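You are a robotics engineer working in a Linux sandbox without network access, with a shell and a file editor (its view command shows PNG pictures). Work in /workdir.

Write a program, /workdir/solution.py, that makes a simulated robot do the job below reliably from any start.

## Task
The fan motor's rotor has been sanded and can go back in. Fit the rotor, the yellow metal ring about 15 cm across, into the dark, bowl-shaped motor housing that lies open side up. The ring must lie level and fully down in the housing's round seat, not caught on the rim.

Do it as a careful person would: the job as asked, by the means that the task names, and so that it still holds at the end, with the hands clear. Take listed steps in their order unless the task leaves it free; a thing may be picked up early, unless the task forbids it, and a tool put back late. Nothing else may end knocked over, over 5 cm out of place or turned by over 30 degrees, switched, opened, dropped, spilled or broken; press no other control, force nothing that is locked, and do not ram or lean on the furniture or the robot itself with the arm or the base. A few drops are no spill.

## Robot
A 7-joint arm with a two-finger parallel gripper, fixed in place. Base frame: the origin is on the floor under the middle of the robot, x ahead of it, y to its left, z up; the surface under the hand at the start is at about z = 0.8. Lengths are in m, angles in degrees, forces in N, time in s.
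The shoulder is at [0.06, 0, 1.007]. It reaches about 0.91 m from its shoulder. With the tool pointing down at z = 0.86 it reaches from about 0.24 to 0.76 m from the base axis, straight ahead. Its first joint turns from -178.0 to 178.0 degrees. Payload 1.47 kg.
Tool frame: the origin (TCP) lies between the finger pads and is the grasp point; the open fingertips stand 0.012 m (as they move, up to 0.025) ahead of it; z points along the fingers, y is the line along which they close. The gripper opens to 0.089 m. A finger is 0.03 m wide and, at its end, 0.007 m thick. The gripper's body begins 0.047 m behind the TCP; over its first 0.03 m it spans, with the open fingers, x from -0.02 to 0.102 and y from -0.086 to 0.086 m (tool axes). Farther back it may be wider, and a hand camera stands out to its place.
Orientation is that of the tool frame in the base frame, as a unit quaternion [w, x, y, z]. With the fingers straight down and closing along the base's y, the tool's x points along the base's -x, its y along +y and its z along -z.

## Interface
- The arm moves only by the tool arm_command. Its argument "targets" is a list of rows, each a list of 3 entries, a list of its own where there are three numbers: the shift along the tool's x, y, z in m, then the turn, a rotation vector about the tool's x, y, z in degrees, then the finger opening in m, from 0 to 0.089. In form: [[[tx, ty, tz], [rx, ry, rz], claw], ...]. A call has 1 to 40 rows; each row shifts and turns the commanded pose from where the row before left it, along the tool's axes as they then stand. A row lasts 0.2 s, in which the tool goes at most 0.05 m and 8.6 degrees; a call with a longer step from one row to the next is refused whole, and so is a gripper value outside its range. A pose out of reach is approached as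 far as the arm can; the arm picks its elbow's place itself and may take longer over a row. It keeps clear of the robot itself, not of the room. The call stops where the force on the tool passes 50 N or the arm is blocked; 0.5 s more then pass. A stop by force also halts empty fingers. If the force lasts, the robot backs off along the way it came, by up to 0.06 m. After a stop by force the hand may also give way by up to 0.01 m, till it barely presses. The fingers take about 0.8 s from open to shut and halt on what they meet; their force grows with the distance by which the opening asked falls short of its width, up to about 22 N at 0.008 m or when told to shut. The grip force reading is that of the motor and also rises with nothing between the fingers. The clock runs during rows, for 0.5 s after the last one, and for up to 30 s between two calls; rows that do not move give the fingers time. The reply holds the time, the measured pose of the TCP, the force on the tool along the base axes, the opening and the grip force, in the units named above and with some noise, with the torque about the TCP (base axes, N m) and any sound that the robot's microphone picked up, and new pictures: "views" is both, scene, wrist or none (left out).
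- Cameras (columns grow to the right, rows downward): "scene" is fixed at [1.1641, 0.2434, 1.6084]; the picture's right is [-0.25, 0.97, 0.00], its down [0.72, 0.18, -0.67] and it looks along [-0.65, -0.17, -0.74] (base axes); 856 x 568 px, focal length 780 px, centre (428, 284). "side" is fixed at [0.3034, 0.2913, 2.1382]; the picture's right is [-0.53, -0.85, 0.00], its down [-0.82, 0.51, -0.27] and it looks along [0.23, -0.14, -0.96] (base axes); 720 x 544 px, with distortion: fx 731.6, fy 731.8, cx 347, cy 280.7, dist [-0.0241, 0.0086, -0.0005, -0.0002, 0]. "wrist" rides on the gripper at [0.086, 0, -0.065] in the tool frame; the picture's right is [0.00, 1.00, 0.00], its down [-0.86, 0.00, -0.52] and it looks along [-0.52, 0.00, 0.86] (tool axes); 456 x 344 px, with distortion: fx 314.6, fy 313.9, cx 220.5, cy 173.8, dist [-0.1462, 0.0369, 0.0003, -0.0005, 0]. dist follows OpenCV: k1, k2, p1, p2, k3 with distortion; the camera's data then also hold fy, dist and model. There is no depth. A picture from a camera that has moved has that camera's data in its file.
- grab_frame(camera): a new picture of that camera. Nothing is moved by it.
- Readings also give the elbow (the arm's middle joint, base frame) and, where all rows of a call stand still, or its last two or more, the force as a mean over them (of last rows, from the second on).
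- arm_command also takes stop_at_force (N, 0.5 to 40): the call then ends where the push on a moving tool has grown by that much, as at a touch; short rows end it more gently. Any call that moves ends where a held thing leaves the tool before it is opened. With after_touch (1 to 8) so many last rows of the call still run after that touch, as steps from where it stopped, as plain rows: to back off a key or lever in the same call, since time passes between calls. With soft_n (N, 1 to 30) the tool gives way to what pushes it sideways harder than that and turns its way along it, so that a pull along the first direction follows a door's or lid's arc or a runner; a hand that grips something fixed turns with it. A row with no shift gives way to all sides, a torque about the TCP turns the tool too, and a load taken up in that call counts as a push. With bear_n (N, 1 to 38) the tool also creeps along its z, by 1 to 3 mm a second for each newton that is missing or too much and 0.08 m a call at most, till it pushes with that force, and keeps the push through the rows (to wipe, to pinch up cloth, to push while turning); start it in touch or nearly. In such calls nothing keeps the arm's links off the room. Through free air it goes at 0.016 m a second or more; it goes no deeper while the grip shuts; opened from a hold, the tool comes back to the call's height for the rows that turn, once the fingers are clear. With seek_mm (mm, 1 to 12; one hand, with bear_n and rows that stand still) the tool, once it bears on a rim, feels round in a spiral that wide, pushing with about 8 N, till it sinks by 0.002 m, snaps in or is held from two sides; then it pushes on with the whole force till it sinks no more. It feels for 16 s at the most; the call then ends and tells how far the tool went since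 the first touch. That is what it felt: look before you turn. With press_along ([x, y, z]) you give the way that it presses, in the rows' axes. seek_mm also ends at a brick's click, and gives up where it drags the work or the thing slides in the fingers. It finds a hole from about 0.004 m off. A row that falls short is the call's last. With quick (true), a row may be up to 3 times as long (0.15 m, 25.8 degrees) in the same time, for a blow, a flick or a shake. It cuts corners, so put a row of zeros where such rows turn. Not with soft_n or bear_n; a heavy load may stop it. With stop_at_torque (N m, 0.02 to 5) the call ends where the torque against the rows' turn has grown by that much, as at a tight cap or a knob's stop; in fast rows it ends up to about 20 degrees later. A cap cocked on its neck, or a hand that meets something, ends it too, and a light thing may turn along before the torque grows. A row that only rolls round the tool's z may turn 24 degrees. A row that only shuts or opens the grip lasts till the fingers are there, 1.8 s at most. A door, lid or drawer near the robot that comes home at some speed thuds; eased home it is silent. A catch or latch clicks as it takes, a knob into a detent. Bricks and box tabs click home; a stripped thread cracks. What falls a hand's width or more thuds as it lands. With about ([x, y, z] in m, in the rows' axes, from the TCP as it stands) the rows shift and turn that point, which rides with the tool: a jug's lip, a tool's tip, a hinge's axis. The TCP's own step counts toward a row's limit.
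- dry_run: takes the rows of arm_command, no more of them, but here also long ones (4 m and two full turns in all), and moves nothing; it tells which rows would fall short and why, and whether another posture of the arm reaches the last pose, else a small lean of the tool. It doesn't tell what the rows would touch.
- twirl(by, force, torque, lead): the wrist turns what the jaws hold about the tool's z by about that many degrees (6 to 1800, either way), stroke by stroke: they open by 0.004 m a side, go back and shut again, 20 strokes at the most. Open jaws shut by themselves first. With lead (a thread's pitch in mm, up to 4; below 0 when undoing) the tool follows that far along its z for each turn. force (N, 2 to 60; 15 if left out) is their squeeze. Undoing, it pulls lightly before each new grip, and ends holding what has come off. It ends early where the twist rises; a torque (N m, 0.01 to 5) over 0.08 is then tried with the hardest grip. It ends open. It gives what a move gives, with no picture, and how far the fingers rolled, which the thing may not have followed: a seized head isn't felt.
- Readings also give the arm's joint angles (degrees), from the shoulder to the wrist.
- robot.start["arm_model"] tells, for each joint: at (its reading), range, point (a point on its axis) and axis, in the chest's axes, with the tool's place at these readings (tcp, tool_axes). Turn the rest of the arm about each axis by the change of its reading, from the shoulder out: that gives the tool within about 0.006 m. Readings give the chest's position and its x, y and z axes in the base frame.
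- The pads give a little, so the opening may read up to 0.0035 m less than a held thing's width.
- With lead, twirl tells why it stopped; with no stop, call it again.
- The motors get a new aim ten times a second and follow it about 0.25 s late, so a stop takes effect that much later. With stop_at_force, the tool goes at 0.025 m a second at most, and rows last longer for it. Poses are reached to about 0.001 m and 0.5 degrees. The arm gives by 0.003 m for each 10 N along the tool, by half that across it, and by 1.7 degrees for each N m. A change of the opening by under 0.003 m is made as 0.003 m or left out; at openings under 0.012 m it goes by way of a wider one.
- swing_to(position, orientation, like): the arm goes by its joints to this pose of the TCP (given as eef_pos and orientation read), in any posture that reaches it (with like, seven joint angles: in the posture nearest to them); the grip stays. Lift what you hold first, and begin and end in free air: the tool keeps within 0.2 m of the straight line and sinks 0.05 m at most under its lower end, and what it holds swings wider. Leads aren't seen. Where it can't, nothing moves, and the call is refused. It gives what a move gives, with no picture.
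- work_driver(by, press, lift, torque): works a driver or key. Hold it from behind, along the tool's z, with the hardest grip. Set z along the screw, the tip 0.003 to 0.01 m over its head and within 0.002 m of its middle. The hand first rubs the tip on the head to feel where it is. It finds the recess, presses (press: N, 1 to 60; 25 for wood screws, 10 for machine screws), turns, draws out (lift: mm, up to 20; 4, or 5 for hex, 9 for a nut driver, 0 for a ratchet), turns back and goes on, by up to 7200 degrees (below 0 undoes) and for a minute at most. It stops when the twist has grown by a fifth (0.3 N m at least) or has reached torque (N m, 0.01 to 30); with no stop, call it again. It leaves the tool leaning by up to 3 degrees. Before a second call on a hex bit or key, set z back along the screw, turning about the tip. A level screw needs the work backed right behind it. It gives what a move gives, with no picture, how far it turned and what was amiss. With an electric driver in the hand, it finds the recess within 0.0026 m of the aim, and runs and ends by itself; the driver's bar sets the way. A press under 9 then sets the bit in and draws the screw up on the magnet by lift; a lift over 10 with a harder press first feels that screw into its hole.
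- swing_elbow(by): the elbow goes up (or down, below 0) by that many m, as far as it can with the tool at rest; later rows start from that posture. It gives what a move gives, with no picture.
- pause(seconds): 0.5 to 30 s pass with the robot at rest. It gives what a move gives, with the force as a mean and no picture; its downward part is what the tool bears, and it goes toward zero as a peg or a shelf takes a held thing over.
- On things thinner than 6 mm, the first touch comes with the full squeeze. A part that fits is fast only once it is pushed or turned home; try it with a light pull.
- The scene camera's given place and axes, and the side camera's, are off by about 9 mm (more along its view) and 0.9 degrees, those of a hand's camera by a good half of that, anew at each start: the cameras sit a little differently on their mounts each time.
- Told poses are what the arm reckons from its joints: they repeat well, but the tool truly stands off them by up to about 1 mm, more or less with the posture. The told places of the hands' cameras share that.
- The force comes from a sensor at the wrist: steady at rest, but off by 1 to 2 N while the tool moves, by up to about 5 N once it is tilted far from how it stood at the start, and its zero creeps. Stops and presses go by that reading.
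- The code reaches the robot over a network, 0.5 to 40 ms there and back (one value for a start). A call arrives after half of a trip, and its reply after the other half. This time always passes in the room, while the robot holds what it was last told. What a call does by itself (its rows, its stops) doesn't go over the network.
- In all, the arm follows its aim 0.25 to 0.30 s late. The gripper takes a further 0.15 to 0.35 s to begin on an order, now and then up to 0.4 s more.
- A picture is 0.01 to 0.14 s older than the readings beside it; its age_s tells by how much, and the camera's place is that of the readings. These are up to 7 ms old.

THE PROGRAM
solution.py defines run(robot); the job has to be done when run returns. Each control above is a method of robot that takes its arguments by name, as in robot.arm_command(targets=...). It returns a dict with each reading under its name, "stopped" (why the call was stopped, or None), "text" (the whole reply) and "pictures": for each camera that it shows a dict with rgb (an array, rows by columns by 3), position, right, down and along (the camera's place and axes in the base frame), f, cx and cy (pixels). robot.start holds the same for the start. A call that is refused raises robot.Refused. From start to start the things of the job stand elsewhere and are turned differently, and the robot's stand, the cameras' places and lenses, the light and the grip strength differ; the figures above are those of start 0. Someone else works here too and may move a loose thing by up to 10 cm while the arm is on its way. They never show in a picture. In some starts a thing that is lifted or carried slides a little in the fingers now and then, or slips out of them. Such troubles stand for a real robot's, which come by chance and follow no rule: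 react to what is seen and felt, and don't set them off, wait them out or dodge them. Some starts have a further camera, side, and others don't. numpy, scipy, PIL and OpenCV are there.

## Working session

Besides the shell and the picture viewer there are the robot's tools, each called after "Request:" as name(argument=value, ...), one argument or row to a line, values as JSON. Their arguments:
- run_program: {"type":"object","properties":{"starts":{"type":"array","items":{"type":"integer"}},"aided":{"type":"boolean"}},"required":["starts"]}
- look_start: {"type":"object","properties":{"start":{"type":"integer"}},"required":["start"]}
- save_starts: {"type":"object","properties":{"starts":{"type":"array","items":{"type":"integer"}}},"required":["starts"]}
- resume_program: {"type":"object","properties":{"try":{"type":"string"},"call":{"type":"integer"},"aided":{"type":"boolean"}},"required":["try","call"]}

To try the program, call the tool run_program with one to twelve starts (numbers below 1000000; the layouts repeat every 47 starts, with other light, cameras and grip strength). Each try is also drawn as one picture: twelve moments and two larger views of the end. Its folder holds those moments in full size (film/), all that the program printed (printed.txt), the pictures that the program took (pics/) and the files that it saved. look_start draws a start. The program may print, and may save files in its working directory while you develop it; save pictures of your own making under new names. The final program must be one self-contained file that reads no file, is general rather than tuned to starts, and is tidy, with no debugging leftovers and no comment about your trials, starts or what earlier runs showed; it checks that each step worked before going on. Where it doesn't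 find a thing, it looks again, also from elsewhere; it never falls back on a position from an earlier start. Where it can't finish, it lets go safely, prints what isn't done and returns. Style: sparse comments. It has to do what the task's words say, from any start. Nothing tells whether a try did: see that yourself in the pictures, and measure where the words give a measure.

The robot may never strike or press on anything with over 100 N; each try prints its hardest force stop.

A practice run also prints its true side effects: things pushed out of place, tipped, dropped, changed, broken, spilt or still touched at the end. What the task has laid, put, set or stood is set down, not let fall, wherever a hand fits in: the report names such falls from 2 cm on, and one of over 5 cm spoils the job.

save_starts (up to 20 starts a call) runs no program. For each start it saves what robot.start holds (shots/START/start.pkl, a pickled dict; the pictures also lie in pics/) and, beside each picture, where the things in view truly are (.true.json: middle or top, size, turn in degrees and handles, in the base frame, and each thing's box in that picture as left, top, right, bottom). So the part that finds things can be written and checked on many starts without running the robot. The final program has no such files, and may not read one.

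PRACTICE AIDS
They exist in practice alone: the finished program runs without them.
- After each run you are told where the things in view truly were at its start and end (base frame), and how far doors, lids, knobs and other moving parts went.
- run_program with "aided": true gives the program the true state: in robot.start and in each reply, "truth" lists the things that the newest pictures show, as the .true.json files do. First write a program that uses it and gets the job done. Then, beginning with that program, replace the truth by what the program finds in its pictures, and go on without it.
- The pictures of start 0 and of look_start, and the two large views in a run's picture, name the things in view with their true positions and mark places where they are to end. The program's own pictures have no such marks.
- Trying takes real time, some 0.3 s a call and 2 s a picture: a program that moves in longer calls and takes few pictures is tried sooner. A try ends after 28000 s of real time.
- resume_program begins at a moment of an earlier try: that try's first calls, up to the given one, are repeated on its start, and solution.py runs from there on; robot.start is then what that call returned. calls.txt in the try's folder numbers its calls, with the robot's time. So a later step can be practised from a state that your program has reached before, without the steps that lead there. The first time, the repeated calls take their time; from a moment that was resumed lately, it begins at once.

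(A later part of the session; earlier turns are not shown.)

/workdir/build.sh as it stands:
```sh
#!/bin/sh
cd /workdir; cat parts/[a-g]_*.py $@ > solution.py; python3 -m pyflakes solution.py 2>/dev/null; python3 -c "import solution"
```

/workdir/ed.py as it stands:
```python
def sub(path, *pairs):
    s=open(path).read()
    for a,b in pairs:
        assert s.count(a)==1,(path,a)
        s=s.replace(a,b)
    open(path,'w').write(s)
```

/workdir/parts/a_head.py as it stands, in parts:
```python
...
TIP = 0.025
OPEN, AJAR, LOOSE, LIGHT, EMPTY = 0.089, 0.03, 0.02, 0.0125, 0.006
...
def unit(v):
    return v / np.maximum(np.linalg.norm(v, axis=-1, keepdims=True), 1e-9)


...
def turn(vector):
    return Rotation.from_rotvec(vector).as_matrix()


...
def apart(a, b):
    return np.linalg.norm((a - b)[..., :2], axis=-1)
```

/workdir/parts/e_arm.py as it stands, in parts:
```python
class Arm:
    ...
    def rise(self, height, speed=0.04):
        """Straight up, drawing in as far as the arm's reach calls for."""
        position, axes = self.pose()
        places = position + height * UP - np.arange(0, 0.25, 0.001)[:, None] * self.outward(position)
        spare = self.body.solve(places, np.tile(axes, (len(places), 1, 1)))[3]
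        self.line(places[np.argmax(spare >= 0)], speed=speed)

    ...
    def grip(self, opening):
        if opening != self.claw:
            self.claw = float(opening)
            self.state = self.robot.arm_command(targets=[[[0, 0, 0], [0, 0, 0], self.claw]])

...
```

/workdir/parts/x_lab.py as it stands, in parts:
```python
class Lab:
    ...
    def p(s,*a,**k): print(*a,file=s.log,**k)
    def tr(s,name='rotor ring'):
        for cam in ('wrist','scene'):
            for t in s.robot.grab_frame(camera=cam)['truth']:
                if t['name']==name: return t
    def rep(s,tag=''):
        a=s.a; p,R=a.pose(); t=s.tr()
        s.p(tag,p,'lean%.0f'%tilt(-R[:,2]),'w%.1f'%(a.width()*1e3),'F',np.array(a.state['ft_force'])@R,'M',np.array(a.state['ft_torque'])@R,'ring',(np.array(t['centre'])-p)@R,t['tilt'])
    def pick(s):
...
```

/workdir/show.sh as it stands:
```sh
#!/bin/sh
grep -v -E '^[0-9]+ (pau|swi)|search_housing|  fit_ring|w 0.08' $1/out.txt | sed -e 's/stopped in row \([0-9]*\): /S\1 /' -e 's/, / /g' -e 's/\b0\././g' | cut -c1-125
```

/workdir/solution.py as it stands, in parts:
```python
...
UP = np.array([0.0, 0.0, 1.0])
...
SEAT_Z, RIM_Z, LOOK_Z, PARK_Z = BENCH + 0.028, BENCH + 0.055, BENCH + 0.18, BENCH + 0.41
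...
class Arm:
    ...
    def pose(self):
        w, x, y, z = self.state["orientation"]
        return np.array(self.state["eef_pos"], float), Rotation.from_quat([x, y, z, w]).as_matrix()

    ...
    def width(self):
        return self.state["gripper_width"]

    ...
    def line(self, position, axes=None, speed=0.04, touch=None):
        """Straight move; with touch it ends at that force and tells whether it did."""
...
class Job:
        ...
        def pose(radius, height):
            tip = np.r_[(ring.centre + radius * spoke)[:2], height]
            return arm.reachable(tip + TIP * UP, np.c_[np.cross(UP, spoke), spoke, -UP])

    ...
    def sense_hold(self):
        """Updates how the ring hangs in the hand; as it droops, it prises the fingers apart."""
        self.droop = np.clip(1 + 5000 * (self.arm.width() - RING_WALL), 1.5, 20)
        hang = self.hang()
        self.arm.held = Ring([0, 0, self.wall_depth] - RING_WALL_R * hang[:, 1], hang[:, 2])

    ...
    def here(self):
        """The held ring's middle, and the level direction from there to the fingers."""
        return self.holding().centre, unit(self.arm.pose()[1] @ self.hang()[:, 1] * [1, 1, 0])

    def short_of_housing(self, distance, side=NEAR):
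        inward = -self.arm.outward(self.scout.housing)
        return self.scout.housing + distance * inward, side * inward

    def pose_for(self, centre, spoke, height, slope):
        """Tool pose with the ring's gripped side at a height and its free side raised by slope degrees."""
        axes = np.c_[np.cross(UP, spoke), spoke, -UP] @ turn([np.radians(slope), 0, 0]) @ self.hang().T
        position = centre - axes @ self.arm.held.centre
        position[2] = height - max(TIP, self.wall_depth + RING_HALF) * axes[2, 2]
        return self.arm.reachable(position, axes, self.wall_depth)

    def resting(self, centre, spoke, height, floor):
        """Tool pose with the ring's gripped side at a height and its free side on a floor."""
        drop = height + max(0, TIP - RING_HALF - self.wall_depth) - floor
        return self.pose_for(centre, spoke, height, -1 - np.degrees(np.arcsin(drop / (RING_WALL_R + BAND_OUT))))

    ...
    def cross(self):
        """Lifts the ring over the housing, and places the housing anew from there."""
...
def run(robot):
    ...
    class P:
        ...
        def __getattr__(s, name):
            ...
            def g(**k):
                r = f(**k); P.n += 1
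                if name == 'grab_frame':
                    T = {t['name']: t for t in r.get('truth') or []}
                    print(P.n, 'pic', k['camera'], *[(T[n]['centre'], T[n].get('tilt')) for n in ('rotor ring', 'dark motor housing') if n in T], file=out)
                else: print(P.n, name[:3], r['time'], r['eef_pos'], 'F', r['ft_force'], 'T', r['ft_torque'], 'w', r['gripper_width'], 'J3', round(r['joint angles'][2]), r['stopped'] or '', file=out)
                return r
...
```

```bash
cd /workdir && sed -n 45,70p runs/038_start130/out.txt | cut -c1-200; ./show.sh runs/038_start130 | sed -n '/> tow/,/> let_go/p' | head -60
```

```text
25 arm 51.0 [-0.001, -0.7318, 1.0162] F [0.3, -1.3, 0.8] T [0.21, 0.04, -0.01] w 0.0304 J3 8 
26 arm 53.2 [0.0171, -0.7272, 0.8722] F [0.0, -0.4, 0.1] T [0.05, -0.01, 0.0] w 0.0304 J3 6 
27 pau 54.2 [0.017, -0.7272, 0.8724] F [-0.1, -0.7, 0.1] T [0.1, -0.02, 0.01] w 0.0304 J3 6 
28 pic wrist
   calibrate [-0.0034  0.006   0.0083  0.0055  0.0086 -0.007 ] 1.6s
   fit_ring (Ring([ 0.0507 -0.7875  0.8149] t0.4) 0.575) 0.1s
   fit_ring (Ring([ 0.0507 -0.7875  0.8153] t0.3) 0.792) 0.2s
29 arm 57.1 [0.0178, -0.7265, 0.8622] F [-0.2, -0.5, 0.0] T [0.07, -0.03, 0.0] w 0.0304 J3 6 
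30 arm 60.1 [0.0173, -0.727, 0.8354] F [-0.3, -0.3, 0.2] T [0.05, -0.05, 0.01] w 0.0304 J3 5 
31 arm 63.1 [0.0172, -0.7269, 0.8294] F [-0.2, -0.4, 0.8] T [0.14, -0.01, 0.01] w 0.0304 J3 5 stopped in row 10: the force on the tool changed by as much as was asked; the commanded pose now lies on t
32 arm 64.5 [0.0173, -0.726, 0.8299] F [-0.4, -3.0, 0.8] T [0.3, 0.03, -0.04] w 0.0149 J3 5 
> bring ()
33 arm 66.4 [0.0177, -0.7253, 0.8601] F [-0.1, -0.1, -5.8] T [0.39, 0.2, 0.01] w 0.0155 J3 6 
34 arm 69.5 [-0.0263, -0.62, 0.8601] F [-0.4, -0.4, -5.6] T [0.44, 0.09, 0.01] w 0.0168 J3 4 
! bring the ring slid in the fingers
Setback: the ring slid in the fingers.
> let_go ()
35 arm 71.7 [-0.0265, -0.6211, 0.8371] F [0.6, 0.1, -3.5] T [0.38, 0.04, 0.03] w 0.0155 J3 4 stopped in row 9: the force on the tool passed its limit at 50 N (the readings are from after the stop); th
36 arm 72.8 [-0.0269, -0.6221, 0.8373] F [-0.1, -0.6, 0.0] T [0.09, -0.01, 0.0] w 0.0304 J3 4 
37 arm 74.6 [-0.0259, -0.6192, 0.8773] F [-0.3, -0.6, 0.1] T [0.08, -0.05, 0.01] w 0.0304 J3 4 
38 arm 76.2 [-0.0266, -0.619, 0.9502] F [0.0, -0.6, 0.0] T [0.08, 0.0, 0.0] w 0.0304 J3 3 
> look_at ([-0.002  -0.6847  0.8137] 0.260 70 0 0)
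39 arm 78.1 [-0.039, -0.6775, 1.0105] F [-0.3, -0.9, -0.1] T [0.14, -0.04, 0.0] w 0.0304 J3 1 
40 arm 79.7 [-0.0389, -0.6779, 1.0113] F [0.0, -0.6, 0.1] T [0.08, 0.0, 0.0] w 0.0884 J3 1 
41 pau 80.7 [-0.0389, -0.6779, 1.0114] F [0.0, -0.6, -0.1] T [0.09, -0.01, 0.0] w 0.0884 J3 1 
42 pic wrist
> tow ()
69 arm 123.9 [-.0203 -.5078 .8374] F [-1.3 -2.0 .4] T [-.27 .0 -.08] w .0149 J3 -3 
70 arm 129.7 [-.0836 -.4999 .8586] F [-.1 -1.4 -3.7] T [.15 .04 -.11] w .0149 J3 -2 
71 arm 135.7 [.1068 -.4486 .8592] F [-.4 -1.2 -4.9] T [-.07 .11 .0] w .0149 J3 6 
72 arm 141.3 [.3511 -.4445 .8591] F [.1 -.9 -4.9] T [-.16 -.13 .04] w .0149 J3 27 
73 arm 142.8 [.357 -.454 .89] F [.5 -1.6 -3.8] T [-.02 .06 .07] w .0149 J3 27 
74 arm 145.8 [.4069 -.5282 .9073] F [.0 .4 -.2] T [.52 .37 -.05] w .0149 J3 10 
76 pic wrist
   search_hub ([ .438  -.5785  .855 ] .228) .1s
   search_hub ([ .4554 -.5607  .855 ] .230) 1.5s
77 arm 151.6 [.3312 -.4122 .8894] F [1.9 -2.9 .3] T [.33 .11 .01] w .0149 J3 29 
! tow the housing is no longer where it was seen
Setback: the housing is no longer where it was seen.
> let_go ()
> tow ()
97 arm 190.0 [.2652 -.3116 .8369] F [-.5 -.3 -4.3] T [.23 .02 .02] w .0149 J3 12 
98 arm 197.4 [.3093 -.3788 .8495] F [.2 -.8 -4.1] T [.02 .08 -.04] w .0149 J3 12 
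99 arm 204.7 [.3514 -.4444 .8606] F [-.2 -.6 -4.7] T [-.04 -.16 .02] w .0149 J3 24 
100 arm 206.3 [.3573 -.4529 .891] F [.5 -1.1 -5.5] T [-.08 -.09 .04] w .0149 J3 24 
101 arm 208.0 [.3845 -.4948 .9008] F [.7 -1.3 .5] T [.19 .12 .03] w .0 J3 17 S7 the held thing left the tool; the commanded p
! tow the ring slipped out of the fingers
Setback: the ring slipped out of the fingers.
> let_go ()
> tow ()
120 arm 240.9 [.3084 -.3767 .838] F [-.3 -.9 -5.6] T [.31 .09 -.01] w .0149 J3 -2 
121 arm 249.4 [.2766 -.445 .8505] F [-.5 -1.6 -4.2] T [.04 .13 -.05] w .0149 J3 0 
122 arm 256.8 [.3521 -.4447 .8608] F [-.2 -.4 -3.6] T [.11 -.03 .0] w .0149 J3 17 
123 arm 258.4 [.3565 -.4538 .8903] F [.5 -1.5 -4.6] T [.0 -.01 .06] w .0149 J3 17 
124 arm 261.3 [.4073 -.5294 .9078] F [1.3 -1.3 -4.0] T [.09 .06 -.01] w .0149 J3 7 
126 pic wrist
   search_hub ([ .4374 -.5785  .855 ] .248) .1s
   search_hub ([ .4558 -.5605  .855 ] .254) 1.4s
127 arm 267.1 [.3301 -.4111 .8904] F [.6 -1.3 -5.3] T [-.06 -.06 .03] w .0149 J3 19 
! tow the housing is no longer where it was seen
Setback: the housing is no longer where it was seen.
> let_go ()
> tow ()
147 arm 306.1 [.2647 -.3128 .8366] F [-1.4 .3 -2.7] T [.01 -.11 -.05] w .0149 J3 2 
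148 arm 313.6 [.3084 -.3803 .8497] F [-1.5 -1.7 -2.6] T [.1 -.09 -.05] w .0149 J3 3 
149 arm 321.0 [.3523 -.4444 .8603] F [-.1 -.7 -4.2] T [-.04 -.1 .02] w .0149 J3 15 
150 arm 322.6 [.3573 -.4537 .891] F [.4 -1.0 -5.2] T [-.09 -.09 .03] w .0149 J3 15 
151 arm 325.6 [.4074 -.5294 .908] F [1.1 -1.8 -4.4] T [.02 .06 .02] w .0149 J3 7 
153 pic wrist
   search_hub ([ .4376 -.5786  .855 ] .256) .2s
   search_hub ([ .4376 -.5786  .855 ] .256) 1.4s
154 arm 331.4 [.3305 -.4118 .8913] F [.6 -1.1 -5.0] T [-.06 -.05 .03] w .0149 J3 16 
! tow the housing is no longer where it was seen
Setback: the housing is no longer where it was seen.
> let_go ()
> tow ()
175 arm 370.8 [.2648 -.3125 .8379] F [-1.3 .9 .7] T [.06 -.07 -.16] w .0152 J3 -6 
176 arm 377.8 [.3083 -.3791 .8491] F [-.6 -1.0 .4] T [.14 -.1 -.02] w .0 J3 -4 S34 the held thing left the tool; the commande
! tow the ring slipped out of the fingers
Setback: the ring slipped out of the fingers.
> let_go ()
> tow ()
196 arm 409.1 [.318 -.295 .8371] F [-.2 -.9 -4.1] T [.15 -.03 .01] w .0149 J3 -9 
197 arm 416.2 [.3399 -.3688 .8498] F [.0 -.9 -3.0] T [.07 -.03 -.04] w .0149 J3 -8 
198 arm 423.4 [.3523 -.4448 .8609] F [.0 -.8 -5.2] T [-.14 -.15 .05] w .0149 J3 0 
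199 arm 425.1 [.3572 -.4538 .89] F [.6 -1.2 -4.4] T [-.06 -.01 .03] w .0149 J3 0 
```

```bash
cd /workdir && for s in 125 127 128 131 133 134 135 136; do echo "== $s"; ./show.sh runs/038_start$s | sed -n '/> insert/,/> let_go/p' | sed -n 2,9p | cut -c1-95; done
```

```text
== 125
46 arm 92.1 [.403 -.5223 .8842] F [-.3 .2 -5.9] T [.3 .18 .0] w .0149 J3 25 
47 arm 93.6 [.405 -.5233 .8822] F [.1 .3 -5.6] T [.27 .21 .0] w .0149 J3 24 
48 arm 94.6 [.4047 -.5244 .881] F [-.1 1.1 -5.6] T [.27 .22 .03] w .0149 J3 24 
49 arm 96.9 [.4044 -.5234 .8779] F [.8 -1.1 -3.1] T [.32 .19 -.02] w .0149 J3 24 S7 the force o
50 arm 98.2 [.4049 -.5235 .878] F [.1 .6 -2.9] T [.07 .07 .0] w .0156 J3 24 
51 arm 99.1 [.4046 -.5251 .8786] F [1.0 -1.2 2.3] T [.02 .05 -.03] w .0199 J3 24 
52 arm 100.4 [.4049 -.5241 .8919] F [.0 .3 -.2] T [-.04 .0 .0] w .0204 J3 24 
> let_go ()
== 127
46 arm 92.4 [.5223 .3015 .8851] F [-.1 -.1 -6.1] T [-.2 .31 -.01] w .0149 J3 28 
47 arm 93.9 [.5235 .3023 .8818] F [-.1 -.1 -6.0] T [-.2 .31 -.03] w .0149 J3 27 
48 arm 94.8 [.5243 .3027 .8815] F [.0 -.1 -5.8] T [-.2 .32 -.02] w .0149 J3 27 
49 arm 96.9 [.5238 .303 .8763] F [1.3 1.0 -5.1] T [-.24 .29 -.03] w .0149 J3 27 S8 the force on
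50 arm 98.2 [.5243 .3033 .877] F [-.5 .1 -3.7] T [-.08 .08 .0] w .0155 J3 27 
51 arm 99.7 [.5244 .3035 .8782] F [-1.8 -.6 2.9] T [-.05 .02 -.05] w .0208 J3 27 
52 arm 101.0 [.5246 .3029 .8912] F [-.2 -.1 -.3] T [.02 -.01 -.02] w .0205 J3 28 
> let_go ()
== 128
47 arm 93.6 [.4032 -.5222 .8846] F [.1 -.2 -5.6] T [.36 .23 .0] w .0148 J3 16 
48 arm 95.2 [.4043 -.5238 .8813] F [.2 -.4 -5.5] T [.37 .22 .0] w .0148 J3 16 
49 arm 96.1 [.4042 -.5245 .882] F [.2 -.1 -5.6] T [.33 .22 .01] w .0148 J3 16 
50 arm 98.3 [.4052 -.5242 .8771] F [1.0 -1.3 -4.6] T [.33 .23 -.02] w .0148 J3 16 S8 the force 
51 arm 99.6 [.4053 -.5247 .8781] F [.6 1.3 -1.7] T [.14 .05 .06] w .0156 J3 16 
52 arm 101.8 [.405 -.525 .8792] F [.7 -.5 2.0] T [.04 .02 -.01] w .0198 J3 16 
53 arm 103.1 [.4059 -.5251 .8917] F [.3 -.1 .5] T [.02 .03 .0] w .0198 J3 15 
> let_go ()
== 131
46 arm 94.0 [.3552 -.5199 .8849] F [-.1 .1 -5.6] T [.33 .17 .0] w .0151 J3 22 
47 arm 96.4 [.3562 -.52 .8828] F [.0 .5 -5.1] T [.25 .17 .0] w .0151 J3 21 
48 arm 97.4 [.3566 -.5223 .8815] F [.0 .5 -5.0] T [.25 .17 .0] w .0151 J3 21 
49 arm 99.6 [.3558 -.5213 .8779] F [1.3 -1.2 -3.9] T [.27 .2 .01] w .0151 J3 21 S8 the force on
50 arm 101.0 [.3557 -.5218 .8783] F [-.8 2.2 -3.7] T [.21 .08 .03] w .016 J3 21 
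51 arm 102.2 [.3563 -.5228 .8791] F [.3 -.7 2.7] T [-.08 -.04 -.02] w .0196 J3 21 
52 arm 104.3 [.3554 -.5216 .8911] F [.2 .5 .3] T [-.08 .02 .0] w .0196 J3 21 
> let_go ()
== 133
46 arm 89.7 [.3559 -.5217 .8853] F [.3 .4 -6.2] T [.29 .25 .02] w .0148 J3 22 
47 arm 91.4 [.3554 -.5225 .881] F [.7 .1 -6.0] T [.29 .29 .02] w .0148 J3 22 
48 arm 93.1 [.3572 -.5254 .8822] F [-.1 2.0 -5.8] T [.29 .24 .07] w .0148 J3 22 
49 arm 95.7 [.3561 -.5237 .8767] F [1.4 -1.5 -4.2] T [.31 .28 -.01] w .0148 J3 21 S8 the force 
50 arm 97.0 [.356 -.5239 .8771] F [1.3 -.6 -3.3] T [.06 .18 .05] w .0155 J3 22 
51 arm 98.1 [.3562 -.5247 .8781] F [-.1 -.3 2.3] T [-.06 .04 .03] w .0205 J3 21 
52 arm 100.2 [.3557 -.5227 .8901] F [.5 .0 -.2] T [.0 .09 .01] w .0205 J3 21 
> let_go ()
== 134
46 arm 92.3 [.3553 -.5187 .8843] F [-.2 .3 -6.1] T [.31 .17 .01] w .0156 J3 23 
47 arm 93.8 [.3557 -.5192 .8824] F [.1 .3 -5.8] T [.29 .2 .0] w .0156 J3 23 
48 arm 95.0 [.357 -.5217 .8819] F [-.2 .5 -6.1] T [.26 .17 .0] w .0156 J3 22 
49 arm 97.2 [.3561 -.5202 .8778] F [.6 -1.3 -5.7] T [.36 .14 .02] w .0156 J3 22 S8 the force on
50 arm 98.5 [.3563 -.5202 .8783] F [-1.1 2.0 -4.4] T [.22 .14 -.03] w .016 J3 22 
51 arm 99.7 [.3572 -.521 .8793] F [.2 -.1 2.4] T [.04 -.06 .0] w .0196 J3 22 
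52 arm 101.0 [.3562 -.5205 .8928] F [-.1 .1 .1] T [-.01 -.01 .0] w .0196 J3 22 
> let_go ()
== 135
46 arm 93.4 [.3566 -.5216 .8849] F [.1 .4 -6.8] T [.31 .24 .0] w .0149 J3 18 
47 arm 95.0 [.3564 -.5223 .8822] F [.4 .4 -6.3] T [.27 .26 .01] w .0149 J3 17 
48 arm 96.2 [.3572 -.5235 .8814] F [-.1 2.2 -5.5] T [.29 .2 .11] w .0149 J3 17 
49 arm 98.3 [.3572 -.5229 .8747] F [1.0 -1.0 -5.4] T [.33 .22 .01] w .0149 J3 17 
50 arm 99.6 [.3575 -.5234 .8752] F [-.4 1.5 -5.1] T [.06 .09 .01] w .0151 J3 17 
51 arm 100.8 [.3576 -.5238 .8758] F [.8 -1.4 1.0] T [-.03 -.03 .01] w .02 J3 17 
52 arm 102.3 [.3572 -.5233 .8895] F [.5 .1 -.5] T [-.02 .09 .0] w .02 J3 17 
> let_go ()
== 136
63 arm 122.7 [.3557 -.5215 .8853] F [-.1 .0 -5.4] T [.34 .18 .0] w .0147 J3 1 
64 arm 124.3 [.3564 -.5221 .8811] F [.1 .4 -6.0] T [.3 .23 .0] w .0147 J3 1 
65 arm 125.3 [.3569 -.524 .8819] F [-1.4 1.2 -5.8] T [.46 .21 -.02] w .0147 J3 0 
66 arm 127.7 [.3566 -.5234 .8778] F [.6 -.4 -2.5] T [.34 .26 .01] w .0147 J3 2 S8 the force on 
67 arm 129.2 [.357 -.524 .8777] F [.4 -.8 -3.1] T [.14 .14 -.02] w .0155 J3 1 
68 arm 130.5 [.3577 -.5248 .8786] F [.4 -1.2 2.8] T [.0 .0 .02] w .0199 J3 1 
69 arm 132.7 [.3571 -.5239 .8908] F [-.1 .2 .4] T [-.03 -.01 .0] w .0204 J3 1 
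> let_go ()
```

```bash
cd /workdir && ./show.sh runs/038_start132 | sed -n '/> nudge/,$p' | grep -v -E 'look_at|pic wrist|let_go|w .0295|w .0301|Setback' | cut -c1-100 | head -150
```

```text
> nudge (Ring([ .4309 -.5756  .8452] t7.0))
115 arm 192.7 [.347 -.5845 1.0686] F [-.6 -.6 .5] T [.11 -.06 .04] w .0 J3 0 
116 arm 195.0 [.3447 -.541 .9049] F [-.1 -.3 .4] T [.04 -.01 .0] w .0 J3 -6 
117 arm 197.5 [.3457 -.5402 .8834] F [-.2 -.2 .4] T [.02 -.02 .0] w .0 J3 -6 
118 arm 200.1 [.3594 -.5473 .8835] F [-1.2 .8 .4] T [.02 .07 -.01] w .0 J3 -6 
119 arm 201.4 [.3453 -.5408 .9042] F [-.3 -.1 .2] T [.02 -.03 -.01] w .0 J3 -6 
   search_hub ([ .4343 -.5777  .855 ] .674) .2s
   measure_ring (Ring([ .4313 -.5754  .8443] t6.8) 1.000) .2s
> pick (Ring([ .4313 -.5754  .8443] t6.7) . -.002)
   choose_grasp ([ .3726 -.5452  .8652] lean6.7 .013) .1s
139 arm 227.6 [.3741 -.5461 .8767] F [-.6 -.2 1.0] T [.01 -.04 .01] w .0304 J3 -7 S11 the force on t
140 arm 228.9 [.3754 -.546 .8781] F [2.3 -.6 2.6] T [.04 -.06 -.03] w .0149 J3 -7 
> free ()
141 arm 231.0 [.3784 -.5487 .9022] F [.1 .1 .2] T [-.02 .0 .0] w .0 J3 -8 S6 the held thing left the
! free the ring slipped out of the fingers
   search_hub ([ .4204 -.5765  .855 ] .676) .2s
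   measure_ring (Ring([ .4171 -.5747  .8444] t6.6) 1.000) .2s
> nudge (Ring([ .4171 -.5747  .8446] t6.5))
155 arm 248.0 [.3327 -.5834 1.069] F [-.6 -.3 .7] T [.07 -.05 .03] w .0 J3 -2 
156 arm 250.4 [.332 -.5386 .9046] F [-.3 -.2 .4] T [.04 -.04 .0] w .0 J3 -6 
157 arm 253.0 [.3317 -.5383 .8823] F [-.4 -.2 .5] T [.03 -.06 .0] w .0 J3 -6 
158 arm 255.5 [.3461 -.5444 .8836] F [-2.0 1.6 .9] T [.07 -.02 -.01] w .0 J3 -6 
159 arm 256.8 [.3327 -.5392 .9046] F [-.1 -.2 -.1] T [.02 -.01 -.01] w .0 J3 -6 
   search_hub ([ .4202 -.5767  .855 ] .673) .2s
   measure_ring (Ring([ .4167 -.5744  .8444] t7.0) 1.000) .2s
> pick (Ring([ .4168 -.5746  .8448] t7.0) . -.002)
   choose_grasp ([ .3562 -.5486  .866 ] lean7.0 .012) .1s
180 arm 288.0 [.3576 -.5484 .8774] F [-2.7 2.5 1.6] T [.1 .08 .13] w .026 J3 -6 
! pick the fingers did not close on the ring's core
   search_hub ([ .4216 -.578   .855 ] .677) .2s
   measure_ring (Ring([ .4188 -.576   .8438] t6.5) 1.000) .2s
> nudge (Ring([ .4188 -.576   .844 ] t6.7))
194 arm 304.4 [.3338 -.5847 1.0674] F [-.6 -.6 .4] T [.1 -.06 .03] w .0 J3 -2 
195 arm 306.7 [.3341 -.5402 .9044] F [-.3 -.1 .5] T [.01 -.05 .0] w .0 J3 -5 
196 arm 309.1 [.3351 -.5401 .883] F [-.2 .0 .3] T [.01 -.04 .0] w .0 J3 -6 
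197 arm 311.4 [.3473 -.5458 .8833] F [-.3 -.2 .3] T [.02 -.03 .0] w .0 J3 -5 
198 arm 312.7 [.3344 -.5397 .9045] F [-.2 -.3 .2] T [.03 -.02 -.01] w .0 J3 -6 
   search_hub ([ .4218 -.5782  .855 ] .677) .2s
   measure_ring (Ring([ .4186 -.5761  .8446] t7.0) .992) .2s
> pick (Ring([ .4186 -.5761  .8444] t6.8) . -.002)
   choose_grasp ([ .3796 -.5226  .8644] lean6.8 .015) .1s
219 arm 340.7 [.3822 -.5228 .8791] F [2.3 -.6 2.0] T [.02 -.03 .01] w .0149 J3 -9 
220 arm 342.5 [.3926 -.5202 .8788] F [-4.0 2.5 3.5] T [.01 .15 -.05] w .0149 J3 -9 
> free ()
221 arm 344.3 [.3967 -.526 .9046] F [-.1 .0 .3] T [-.01 -.01 -.01] w .0 J3 -8 S6 the held thing left
! free the ring slipped out of the fingers
   search_hub ([ .4312 -.5746  .855 ] .678) .3s
   measure_ring (Ring([ .4281 -.5724  .8446] t7.0) 1.000) .2s
> nudge (Ring([ .4282 -.5724  .8449] t7.0))
235 arm 361.0 [.3427 -.5827 1.0682] F [-.9 -.8 .4] T [.14 -.1 .06] w .0 J3 0 
236 arm 363.3 [.3437 -.5375 .9047] F [-.4 -.1 .4] T [.02 -.04 -.01] w .0 J3 -4 
237 arm 365.8 [.3429 -.5373 .8832] F [-.4 -.4 .3] T [.06 -.05 .01] w .0 J3 -4 
238 arm 368.3 [.3567 -.5427 .8833] F [-.5 -.5 .2] T [.07 -.05 -.01] w .0 J3 -4 
239 arm 369.7 [.3428 -.5373 .9041] F [-.2 -.7 .1] T [.11 -.02 -.01] w .0 J3 -4 
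   search_hub ([ .4313 -.5746  .855 ] .675) .2s
   measure_ring (Ring([ .428 -.572  .844] t6.6) .975) .2s
> pick (Ring([ .4281 -.5722  .8443] t6.7) . -.002)
   choose_grasp ([ .3795 -.5273  .8648] lean6.7 .014) .1s
260 arm 397.2 [.3819 -.5277 .8785] F [2.1 -1.3 2.4] T [.08 -.09 -.05] w .0149 J3 -7 
> free ()
261 arm 398.9 [.3835 -.5325 .9008] F [.6 -.2 -5.8] T [.04 .02 .05] w .0149 J3 -7 
262 arm 400.2 [.3828 -.5309 .9016] F [-2.0 2.2 -3.1] T [.06 .04 .02] w .0149 J3 -7 S4 the force on t
263 arm 402.1 [.3831 -.5316 .892] F [-1.4 1.0 -3.4] T [-.07 -.06 -.03] w .0149 J3 -7 S5 the force on
   search_hub ([ .4252 -.5721  .855 ] .674) .2s
   measure_ring (Ring([ .4216 -.5696  .8452] t7.0) 1.000) .2s
> nudge (Ring([ .4218 -.5696  .845 ] t6.9))
277 arm 418.1 [.337 -.5791 1.0689] F [-.9 -.6 .4] T [.12 -.1 .05] w .0 J3 0 
278 arm 420.5 [.3369 -.5346 .9047] F [-.5 -.6 .2] T [.09 -.06 -.02] w .0 J3 -4 
279 arm 423.0 [.3364 -.5348 .8829] F [-.6 -.4 -.1] T [.05 -.09 .0] w .0 J3 -4 
280 arm 425.5 [.3508 -.5398 .8832] F [-.9 .1 .7] T [.02 -.1 .0] w .0 J3 -4 
281 arm 426.8 [.3369 -.5346 .9051] F [-.4 -.4 .1] T [.06 -.06 -.01] w .0 J3 -4 
   search_hub ([ .4251 -.5718  .855 ] .674) .3s
   measure_ring (Ring([ .4222 -.5694  .8439] t6.7) .992) .2s
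> pick (Ring([ .4223 -.5695  .844 ] t6.7) . -.002)
   choose_grasp ([ .3781 -.5201  .8642] lean6.7 .015) .1s
301 arm 453.5 [.38 -.5207 .8779] F [-.7 .2 1.1] T [.01 -.07 .0] w .0304 J3 -7 S11 the force on the t
302 arm 454.8 [.381 -.5211 .8789] F [2.1 -1.5 2.0] T [.0 -.06 .05] w .0149 J3 -7 
> free ()
303 arm 456.5 [.3833 -.5262 .9037] F [-.4 .1 -5.8] T [.02 .06 -.01] w .0149 J3 -7 
304 arm 457.9 [.3813 -.5238 .9049] F [-.6 .6 -5.0] T [-.01 .06 .0] w .0149 J3 -7 S4 the force on the
305 arm 458.9 [.3815 -.5241 .9036] F [.3 -.6 -6.6] T [.02 .08 -.02] w .0149 J3 -7 S3 the force on th
   search_hub ([ .4218 -.5612  .855 ] .665) .2s
   measure_ring (Ring([ .4189 -.5587  .8446] t6.7) 1.000) .2s
> nudge (Ring([ .4189 -.5586  .8444] t6.5))
319 arm 475.5 [.3339 -.5683 1.0685] F [-1.0 -.6 .2] T [.11 -.12 .04] w .0 J3 0 
320 arm 477.8 [.3372 -.5161 .9041] F [-.9 .2 .0] T [-.01 -.12 -.01] w .0 J3 -3 
321 arm 480.2 [.3367 -.5161 .8841] F [-.5 -.2 .2] T [.02 -.07 .0] w .0 J3 -3 
322 arm 482.7 [.3505 -.5235 .884] F [-1.4 -.2 1.5] T [.03 -.15 -.01] w .0 J3 -3 
323 arm 484.0 [.3374 -.5161 .9044] F [-.7 -.2 .4] T [.03 -.09 .0] w .0 J3 -4 
   search_hub ([ .4216 -.5611  .855 ] .682) .2s
   measure_ring (Ring([ .4186 -.5586  .844 ] t6.6) .992) .2s
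> pick (Ring([ .4187 -.5587  .8443] t6.7) . -.002)
   choose_grasp ([ .3664 -.5184  .8651] lean6.7 .013) .1s
344 arm 511.8 [.3691 -.5195 .8786] F [1.2 -.8 2.7] T [.04 -.1 .04] w .0149 J3 -5 
345 arm 514.1 [.3797 -.5327 .8784] F [-3.9 3.4 4.2] T [.03 -.01 .03] w .0149 J3 -5 
> free ()
346 arm 515.8 [.3861 -.537 .9031] F [.1 -.2 -6.2] T [.02 .13 -.01] w .0149 J3 -5 
347 arm 518.1 [.3739 -.5301 .9035] F [.5 .4 -5.8] T [-.05 .07 .07] w .0149 J3 -6 
348 arm 519.1 [.3741 -.5301 .9033] F [.8 -1.1 -6.9] T [-.03 .04 -.02] w .0149 J3 -6 S2 the force on 
   search_hub ([ .419  -.5663  .855 ] .676) .2s
   measure_ring (Ring([ .4161 -.5634  .8443] t6.6) 1.000) .2s
> nudge (Ring([ .4161 -.5634  .8443] t6.5))
362 arm 536.2 [.3313 -.5715 1.0687] F [-1.1 -.4 .1] T [.07 -.14 .04] w .0 J3 0 
363 arm 538.6 [.3347 -.5205 .906] F [-.6 .0 .2] T [.0 -.08 -.01] w .0 J3 -2 
364 arm 541.1 [.3352 -.521 .8824] F [-.8 -.1 .2] T [.01 -.11 -.01] w .0 J3 -3 
365 arm 543.4 [.3477 -.5271 .883] F [-.9 .2 .1] T [-.03 -.12 -.01] w .0 J3 -3 
366 arm 544.7 [.3338 -.5209 .9049] F [-.8 -.2 -.2] T [.02 -.12 -.01] w .0 J3 -3 
   search_hub ([ .4191 -.5659  .855 ] .677) .3s
   measure_ring (Ring([ .416  -.5634  .8442] t6.7) .983) .2s
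> pick (Ring([ .416  -.5634  .8444] t6.7) . -.002)
   choose_grasp ([ .3678 -.5182  .8649] lean6.7 .014) .1s
386 arm 571.2 [.3696 -.5185 .8774] F [-.5 .4 .9] T [.01 -.06 -.01] w .0304 J3 -6 S11 the force on th
387 arm 572.6 [.3704 -.5192 .8788] F [1.5 -1.5 1.9] T [.01 -.06 .0] w .0149 J3 -5 
388 arm 574.7 [.3832 -.5283 .8786] F [-5.2 2.7 4.2] T [.12 -.07 -.07] w .0149 J3 -6 
> free ()
389 arm 577.2 [.3885 -.5326 .9028] F [1.1 .2 -7.5] T [.13 .03 .11] w .0149 J3 -5 
390 arm 580.5 [.3782 -.5259 .906] F [-2.3 2.3 -1.8] T [.05 .06 -.03] w .0149 J3 -6 S8 the force on t
391 arm 581.5 [.3783 -.5262 .905] F [-.9 .4 -3.1] T [.05 -.01 -.02] w .0149 J3 -6 S3 the force on th
   search_hub ([ .4172 -.566   .855 ] .671) .3s
   measure_ring (Ring([ .414  -.562   .8451] t8.3) 1.000) .2s
> pick (Ring([ .4141 -.5619  .8447] t8.2) . -.002)
   choose_grasp ([ .3662 -.5174  .8673] lean8.2 .010) .1s
412 arm 610.1 [.3683 -.5186 .8778] F [1.8 -1.9 2.5] T [.0 -.05 .02] w .0149 J3 -5 
413 arm 612.5 [.3823 -.5276 .8779] F [-5.8 3.2 5.9] T [.12 -.04 -.07] w .0149 J3 -5 
> free ()
414 arm 614.8 [.3886 -.5309 .8999] F [-.2 .3 -5.3] T [.16 .19 .0] w .0152 J3 -5 
415 arm 616.8 [.3801 -.526 .9014] F [-1.0 1.3 -3.2] T [.16 .14 -.03] w .0161 J3 -5 S8 the force on t
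416 arm 617.9 [.3805 -.5262 .9007] F [.8 -.6 -3.9] T [.06 .15 .01] w .0161 J3 -6 S3 the force on the
   search_hub ([ .4288 -.5744  .855 ] .682) .2s
   measure_ring (Ring([ .4198 -.5621  .8465] t24.6) .917) .2s
> pick (Ring([ .4198 -.5621  .8465] t24.6) . -.002)
   choose_grasp ([ .3898 -.5128  .887 ] lean21.6 0) .1s
434 arm 643.0 [.3883 -.511 .8852] F [1.5 -1.7 .5] T [.15 .11 .02] w .0149 J3 -8 
> free ()
435 arm 645.8 [.3879 -.5115 .9156] F [.3 .0 -5.4] T [.26 .23 .01] w .0149 J3 -8 
436 arm 648.7 [.381 -.4968 .9147] F [.1 .0 -5.2] T [.24 .18 .0] w .0149 J3 -8 
437 arm 650.8 [.3714 -.4833 .8814] F [-.2 -.1 -5.2] T [.33 .18 -.01] w .0149 J3 -8 
438 arm 652.6 [.3651 -.4698 .8818] F [-.3 -.1 -5.3] T [.34 .17 .0] w .0149 J3 -8 
439 arm 654.5 [.3642 -.4699 .8809] F [-.4 .1 .8] T [-.01 -.05 -.01] w .0304 J3 -8 
440 arm 656.0 [.364 -.4689 .9212] F [-.3 .3 .7] T [-.05 -.04 .0] w .0304 J3 -8 
441 arm 657.1 [.3642 -.469 .9497] F [-.6 .0 .3] T [.0 -.08 -.02] w .0304 J3 -9 
442 arm 659.4 [.4046 -.5836 1.0241] F [-.4 -.1 .6] T [.02 -.05 -.01] w .0304 J3 -6 
   search_hub ([ .4259 -.5716  .855 ] .351) .2s
   measure_ring (Ring([ .3982 -.5267  .8647] t0.4) .975) .2s
> pick (Ring([ .3982 -.5267  .8647] t0.4) . .003)
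   choose_grasp ([ .3615 -.4694  .8778] lean0.4 .002) .1s
456 arm 677.0 [.3625 -.4695 .8808] F [.6 -.1 1.1] T [.02 -.08 .06] w .0149 J3 -7 
> slide ()
457 arm 678.9 [.3935 -.459 .8823] F [-.2 .0 -5.1] T [.32 .17 -.01] w .0149 J3 -7 
458 arm 681.3 [.4304 -.478 .8877] F [-.4 -.1 -5.1] T [.35 .16 -.02] w .0149 J3 -6 
```

```bash
cd /workdir && grep -n search_post runs/038_start132/out.txt; sed -n 258,263p runs/038_start132/calls.txt | cut -c1-120
cat > parts/x_push.py <<'EOF'

def run(robot):
    L=Lab(robot,[.4313,-.5746],[.275,-.576]); j,a=L.j,L.a
    def rep(t):
        h=L.tr('dark motor housing'); r=L.tr(); d=(np.array(r['centre'])-h['centre'])*1e3; p,R=a.pose()
        L.p(t,np.round(p*1e3),'w',a.width(),'F',np.round(np.array(a.state['ft_force'])@np.c_[-inw,right,UP],1),'Tx %.2f'%(a.state['ft_torque']@R[:,0]),'e %.1f r %.1f'%(-d@inw,d@right),r['centre'][2],r['tilt'],h['centre'],h['tilt'])
    H,inw=j.short_of_housing(0); right=np.cross(UP,inw)
    j.wall_depth=0.0267; j.sense_hold(); rep('start')
    centre,spoke=j.here()
    for h,s in ((0.012,-16),(0.024,-21),(0.036,-26)):
        pivot=centre-0.07*spoke
        a.line(*j.pose_for(centre, spoke, RIM_Z+h, s), speed=0.025); rep('up%d'%s)
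    for d in (0.012,0.02,0.028,0.035):
        a.line(*j.pose_for(H+d*spoke, spoke, RIM_Z+h, s), speed=0.008); rep('d%.0f'%(d*1e3))
    a.line(*j.resting(H + 0.04 * spoke, spoke, RIM_Z + 0.002, RIM_Z)); rep('flat')
    a.line(*j.resting(H + 0.055 * spoke, spoke, RIM_Z + 0.001, RIM_Z)); rep('flat')
EOF
cp solution.py /tmp/sol_trace_038.py; ./build.sh parts/x_lab.py parts/x_push.py
```

```text
8:   search_post ([ 0.125 -0.575  0.8  ] 0.826) 0.5s
9:   search_post ([ 0.125 -0.575  0.8  ] 0.828) 0.6s
33:   search_post ([ 0.123 -0.571  0.8  ] 0.728) 0.1s
258 393.0 s arm_command
259 395.9 s arm_command
260 397.2 s arm_command
261 398.9 s arm_command
262 400.2 s arm_command
263 402.1 s arm_command
```

```bash
cd /workdir && sed -i 's/\[.275,-.576\]/[.123,-.571]/' parts/x_push.py && ./build.sh parts/x_lab.py parts/x_push.py; ls runs | tail -3
```

```text
038_start134
038_start135
038_start136
```

Request:
resume_program(
  try="038_start132",
  call=260,
  aided=true,
)

```text
start 132: the program crashed; ended at 407 s after 18 calls; force stops 0; side effects: none; picture: runs/039_start132/film.png
truly, at the start (base frame, m): rotor ring middle [0.051, -0.787, 0.815], turned 0.0 degrees; rotor seat of the housing top [0.438, -0.576, 0.828], turned 0.0 degrees; steel pipe stand middle [0.125, -0.576, 0.953], turned 0.0 degrees; old dusting brush middle [-0.105, -0.58, 0.806], turned -38.0 degrees; knotted cable stub middle [-0.165, -0.568, 0.804], turned 0.0 degrees; yellow wire offcut middle [-0.162, -0.59, 0.801], turned 0.0 degrees; tangled white offcut middle [-0.146, -0.605, 0.801], turned 0.0 degrees; capacitor lead middle [-0.168, -0.61, 0.806]; capacitor lead middle [-0.165, -0.617, 0.805]; old silver capacitor middle [-0.211, -0.619, 0.813], turned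 -69.0 degrees; torn foil wrapper middle [-0.092, -0.716, 0.813], its own corners [[-0.104, -0.757, 0.82], [-0.053, -0.733, 0.806], [-0.08, -0.676, 0.804], [-0.131, -0.7, 0.816]], 100% lying open; thin green wire middle [-0.304, -0.599, 0.801]; small hub screw middle [-0.187, -0.756, 0.863], turned 0.0 degrees; slotted blade screw middle [-0.234, -0.695, 0.817], turned 0.0 degrees; slotted blade screw middle [-0.109, -0.755, 0.817], turned 0.0 degrees; black taped joint middle [0.197, -0.665, 0.809], turned -15.0 degrees
truly, at the end (base frame, m): rotor ring middle [0.404, -0.558, 0.848], turned 9.0 degrees; rotor seat of the housing top [0.411, -0.561, 0.828], turned -1.0 degrees; dark motor housing middle [0.411, -0.561, 0.827], turned -1.0 degrees; old ball bearing middle [0.411, -0.561, 0.816], turned -1.0 degrees; red nozzle cap middle [0.385, -0.726, 0.939], turned 0.0 degrees; tan oil bottle middle [0.385, -0.726, 0.859], turned 0.0 degrees; red combination pliers middle [0.216, -0.693, 0.81], turned -148.0 degrees; steel pipe stand middle [0.125, -0.576, 0.953], turned 0.0 degrees; jaw of the red combination pliers middle [0.234, -0.699, 0.81], turned to 0.0 degrees (shut 0.0, open 32.0); black taped joint middle [0.197, -0.665, 0.809], turned -15.0 degrees; white wire curl middle [0.204, -0.681, 0.804], turned 0.0 degrees; torn cardboard scrap middle [0.194, -0.748, 0.805], turned 0.0 degrees; black stator lead middle [0.365, -0.845, 0.856]; small brass nut middle [0.458, -0.826, 0.802], turned 10.0 degrees; white terminal link middle [0.476, -0.831, 0.801], turned -25.0 degrees; wound stator middle [0.383, -0.873, 0.872], turned -14.0 degrees
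truly, parts that move: jaw of the red combination pliers turns from 0 (shut) to 32 (open) degrees: -0 at the start, -0 to -0 on the way, 0 at the end; jaw of the old red pliers turns from 0 (shut) to 32 (open) degrees: 0 at the start, 0 to 0 on the way, 0 at the end
Traceback (most recent call last):
  File "solution.py", line 1105, in run
    a.line(*j.pose_for(H+d*spoke, spoke, RIM_Z+h, s), speed=0.008); rep('d%.0f'%(d*1e3))
    ~~~~~~^^^^^^^^^^^^^^^^^^^^^^^^^^^^^^^^^^^^^^^^^^^^^^^^^^^^^^^^
  File "solution.py", line 487, in line
    return self.follow(start + shares * (position - start), turn(shares * spin) @ frame, **options)
           ~~~~~~~~~~~^^^^^^^^^^^^^^^^^^^^^^^^^^^^^^^^^^^^^^^^^^^^^^^^^^^^^^^^^^^^^^^^^^^^^^^^^^^^^
  File "solution.py", line 475, in follow
    raise Setback("the ring slipped out of the fingers")
<run_path>.Setback: the ring slipped out of the fingers
```

```bash
cd /workdir && cat runs/039_start132/log.txt; ls runs/039_start132/pics | head -30
```

```text
start [ 382. -528.  879.] w 0.0149 F [ 2.2 -1.1  2.4] Tx 0.01 e -3.3 r 1.4 0.846 6 [0.433, -0.574, 0.827] 0
up-16 [ 385. -532.  901.] w 0.0149 F [ 0.7 -0.  -5.7] Tx -0.00 e 0.0 r 0.0 0.857 16 [0.428, -0.571, 0.838] 10
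up-21 [ 389. -534.  918.] w 0.0152 F [ 0.8 -0.3 -6.8] Tx -0.01 e 2.2 r 0.2 0.865 24 [0.427, -0.568, 0.845] 18
up-26 [ 389. -535.  928.] w 0.0136 F [-2.   1.1 -4.8] Tx -0.13 e 3.6 r -0.1 0.868 28 [0.423, -0.567, 0.849] 22
d12 [ 385. -530.  927.] w 0.0133 F [ 1.3 -0.2 -8.2] Tx -0.14 e 3.6 r -0.1 0.867 27 [0.42, -0.563, 0.848] 21
d20 [ 378. -526.  929.] w 0.0096 F [ 0.2  0.1 -3.7] Tx -0.02 e 4.1 r -0.9 0.868 27 [0.409, -0.556, 0.827] 0
303_wrist.json
303_wrist.png
304_wrist.json
304_wrist.png
306_wrist.json
306_wrist.png
307_wrist.json
307_wrist.png
309_wrist.json
309_wrist.png
310_wrist.json
310_wrist.png
312_wrist.json
312_wrist.png
313_wrist.json
313_wrist.png
315_wrist.json
315_wrist.png
316_wrist.json
316_wrist.png
318_wrist.json
318_wrist.png
319_wrist.json
319_wrist.png
```

```bash
cd /workdir && cat > parts/x_push.py <<'EOF'

def run(robot):
    L=Lab(robot,[.433,-.5746],[.123,-.571]); j,a=L.j,L.a
    def rep(t):
        h=L.tr('dark motor housing'); r=L.tr(); d=(np.array(r['centre'])-h['centre'])*1e3; p,R=a.pose(); tip=p+TIP*R[:,2]
        L.p(t,'tip r%.1f z%.1f'%(apart(tip,H)*1e3,tip[2]*1e3),'F',np.round(np.array(a.state['ft_force'])@np.c_[-inw,right,UP],1),'e %.1f r %.1f'%(-d@inw,d@right),r['centre'][2],r['tilt'],h['centre'],h['tilt'])
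        return r,h
    H,inw=j.short_of_housing(0); right=np.cross(UP,inw)
    a.held=None; a.grip(AJAR); a.rise(0.04); a.grip(0); r,h=rep('start')
    c=np.array(r['centre']); low=unit((np.array(h['centre'])-c)*[1,1,0]); L.p(low,r)
    axes=turn(np.radians(LEAN)*np.cross(low,UP))@np.c_[np.cross(UP,-low),-low,-UP]
    def pose(radius,z): return np.r_[(c+radius*low)[:2],z]-TIP*axes[:,2],axes
    a.line(*pose(0.042,0.885)); rep('over')
    a.line(*pose(0.042,0.822),speed=0.012,touch=4); rep('down')
    a.line(*pose(0.058,0.822),speed=0.006,touch=2); rep('out')
    for k in range(6):
        a.line(a.pose()[0]+0.002*UP,speed=0.006); rep('up')
    p=a.pose()[0]; a.line(p-0.012*low,speed=0.01); rep('back'); a.rise(0.05); rep('end')
LEAN=25
EOF
./build.sh parts/x_lab.py parts/x_push.py
```

```text
(no output)
```

Request:
resume_program(
  try="038_start132",
  call=260,
  aided=true,
)

```text
start 132: the program ran to its end; ended at 423 s after 38 calls; force stops 0; side effects: none; picture: runs/040_start132/film.png
truly, at the start (base frame, m): rotor ring middle [0.051, -0.787, 0.815], turned 0.0 degrees; rotor seat of the housing top [0.438, -0.576, 0.828], turned 0.0 degrees; steel pipe stand middle [0.125, -0.576, 0.953], turned 0.0 degrees; old dusting brush middle [-0.105, -0.58, 0.806], turned -38.0 degrees; knotted cable stub middle [-0.165, -0.568, 0.804], turned 0.0 degrees; yellow wire offcut middle [-0.162, -0.59, 0.801], turned 0.0 degrees; tangled white offcut middle [-0.146, -0.605, 0.801], turned 0.0 degrees; capacitor lead middle [-0.168, -0.61, 0.806]; capacitor lead middle [-0.165, -0.617, 0.805]; old silver capacitor middle [-0.211, -0.619, 0.813], turned -69.0 degrees; torn foil wrapper middle [-0.092, -0.716, 0.813], its own corners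 [[-0.104, -0.757, 0.82], [-0.053, -0.733, 0.806], [-0.08, -0.676, 0.804], [-0.131, -0.7, 0.816]], 100% lying open; thin green wire middle [-0.304, -0.599, 0.801]; small hub screw middle [-0.187, -0.756, 0.863], turned 0.0 degrees; slotted blade screw middle [-0.234, -0.695, 0.817], turned 0.0 degrees; slotted blade screw middle [-0.109, -0.755, 0.817], turned 0.0 degrees; black taped joint middle [0.197, -0.665, 0.809], turned -15.0 degrees
truly, at the end (base frame, m): rotor ring middle [0.43, -0.572, 0.846], turned 8.0 degrees; rotor seat of the housing top [0.433, -0.574, 0.828], turned -2.0 degrees; dark motor housing middle [0.433, -0.574, 0.827], turned -2.0 degrees; old ball bearing middle [0.433, -0.574, 0.816], turned -2.0 degrees; red nozzle cap middle [0.385, -0.726, 0.939], turned 0.0 degrees; tan oil bottle middle [0.385, -0.726, 0.859], turned 0.0 degrees; small brass nut middle [0.458, -0.826, 0.802], turned 10.0 degrees; jaw of the red combination pliers middle [0.234, -0.699, 0.81], turned to 0.0 degrees (shut 0.0, open 32.0); white terminal link middle [0.476, -0.831, 0.801], turned -25.0 degrees; red combination pliers middle [0.216, -0.693, 0.81], turned -148.0 degrees; black stator lead middle [0.365, -0.845, 0.856]; black taped joint middle [0.197, -0.665, 0.809], turned -15.0 degrees; white wire curl middle [0.204, -0.681, 0.804], turned 0.0 degrees; dark grey water bottle middle [0.485, -0.887, 0.929], turned 0.0 degrees; wound stator middle [0.383, -0.873, 0.872], turned -14.0 degrees; grey vent grille middle [0.638, -0.813, 0.815], turned 0.0 degrees
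truly, parts that move: jaw of the red combination pliers turns from 0 (shut) to 32 (open) degrees: 0 at the start, 0 to 0 on the way, 0 at the end
```

```bash
cd /workdir && cat runs/040_start132/log.txt
```

```text
start tip r72.6 z892.7 F [-0.1  0.5  0.2] e -3.3 r 1.4 0.846 6 [0.433, -0.574, 0.827] 0
[ 0.832 -0.555 -0.   ] {'name': 'rotor ring', 'centre': [0.43, -0.572, 0.846], 'size': [0.15, 0.15, 0.024], 'yaw': 8.0, 'tilt': 6, 'foot_top_z': [0.824, 0.869]}
over tip r37.3 z884.8 F [-0.1  1.2  0.2] e -3.3 r 1.4 0.846 6 [0.433, -0.574, 0.827] 0
down tip r37.2 z822.1 F [-0.2  1.3  0.2] e -3.3 r 1.4 0.846 6 [0.433, -0.574, 0.827] 0
out tip r47.9 z822.0 F [-0.2  1.2  0.4] e -3.3 r 1.4 0.846 6 [0.433, -0.574, 0.827] 0
up tip r47.5 z824.2 F [0.1 1.4 0.3] e -3.3 r 1.4 0.846 6 [0.433, -0.574, 0.827] 0
up tip r47.6 z826.0 F [-0.   1.3  0.3] e -3.3 r 1.4 0.846 6 [0.433, -0.574, 0.827] 0
up tip r47.3 z827.9 F [-0.1  1.1  0.2] e -3.3 r 1.4 0.846 6 [0.433, -0.574, 0.827] 0
up tip r47.2 z830.1 F [-0.2  1.3  0.3] e -3.3 r 1.4 0.846 6 [0.433, -0.574, 0.827] 0
up tip r47.4 z831.9 F [0.  1.4 0.2] e -3.3 r 1.4 0.846 6 [0.433, -0.574, 0.827] 0
up tip r47.4 z834.1 F [-0.   0.9  0.2] e -3.3 r 1.4 0.846 6 [0.433, -0.574, 0.827] 0
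back tip r35.7 z833.9 F [-0.1  1.1  0.1] e -3.3 r 1.4 0.846 6 [0.433, -0.574, 0.827] 0
end tip r35.4 z883.7 F [-0.2  1.3  0.1] e -3.3 r 1.4 0.846 6 [0.433, -0.574, 0.827] 0
```

```bash
cd /workdir && python3 - <<'EOF'
from ed import sub
sub('parts/x_push.py',("    a.line(*pose(0.058,0.822),speed=0.006,touch=2); rep('out')\n","    for q in (0.05,0.053,0.055,0.057,0.059): a.line(*pose(q,0.820),speed=0.006); rep('out')\n"))
EOF
./build.sh parts/x_lab.py parts/x_push.py
```

```text
(no output)
```

Request:
resume_program(
  try="038_start132",
  call=260,
  aided=true,
)

```text
start 132: the program ran to its end; ended at 427 s after 50 calls; force stops 0; side effects: none; picture: runs/041_start132/film.png
truly, at the start (base frame, m): rotor ring middle [0.051, -0.787, 0.815], turned 0.0 degrees; rotor seat of the housing top [0.438, -0.576, 0.828], turned 0.0 degrees; steel pipe stand middle [0.125, -0.576, 0.953], turned 0.0 degrees; old dusting brush middle [-0.105, -0.58, 0.806], turned -38.0 degrees; knotted cable stub middle [-0.165, -0.568, 0.804], turned 0.0 degrees; yellow wire offcut middle [-0.162, -0.59, 0.801], turned 0.0 degrees; tangled white offcut middle [-0.146, -0.605, 0.801], turned 0.0 degrees; capacitor lead middle [-0.168, -0.61, 0.806]; capacitor lead middle [-0.165, -0.617, 0.805]; old silver capacitor middle [-0.211, -0.619, 0.813], turned -69.0 degrees; torn foil wrapper middle [-0.092, -0.716, 0.813], its own corners [[-0.104, -0.757, 0.82], [-0.053, -0.733, 0.806], [-0.08, -0.676, 0.804], [-0.131, -0.7, 0.816]], 100% lying open; thin green wire middle [-0.304, -0.599, 0.801]; small hub screw middle [-0.187, -0.756, 0.863], turned 0.0 degrees; slotted blade screw middle [-0.234, -0.695, 0.817], turned 0.0 degrees; slotted blade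 screw middle [-0.109, -0.755, 0.817], turned 0.0 degrees; black taped joint middle [0.197, -0.665, 0.809], turned -15.0 degrees
truly, at the end (base frame, m): rotor ring middle [0.437, -0.577, 0.846], turned 8.0 degrees; rotor seat of the housing top [0.44, -0.579, 0.828], turned -1.0 degrees; dark motor housing middle [0.44, -0.579, 0.827], turned -1.0 degrees; old ball bearing middle [0.44, -0.579, 0.816], turned -1.0 degrees; red nozzle cap middle [0.385, -0.726, 0.939], turned 0.0 degrees; tan oil bottle middle [0.385, -0.726, 0.859], turned 0.0 degrees; small brass nut middle [0.458, -0.826, 0.802], turned 10.0 degrees; white terminal link middle [0.476, -0.831, 0.801], turned -25.0 degrees; jaw of the red combination pliers middle [0.234, -0.699, 0.81], turned to 0.0 degrees (shut 0.0, open 32.0); red combination pliers middle [0.216, -0.693, 0.81], turned -148.0 degrees; black stator lead middle [0.365, -0.845, 0.856]; white wire curl middle [0.204, -0.681, 0.804], turned 0.0 degrees; black taped joint middle [0.197, -0.665, 0.809], turned -15.0 degrees; dark grey water bottle middle [0.485, -0.887, 0.929], turned 0.0 degrees; grey vent grille middle [0.638, -0.813, 0.815], turned 0.0 degrees; wound stator middle [0.383, -0.873, 0.872], turned -14.0 degrees
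truly, parts that move: jaw of the red combination pliers turns from 0 (shut) to 32 (open) degrees: 0 at the start, 0 to 0 on the way, 0 at the end
```

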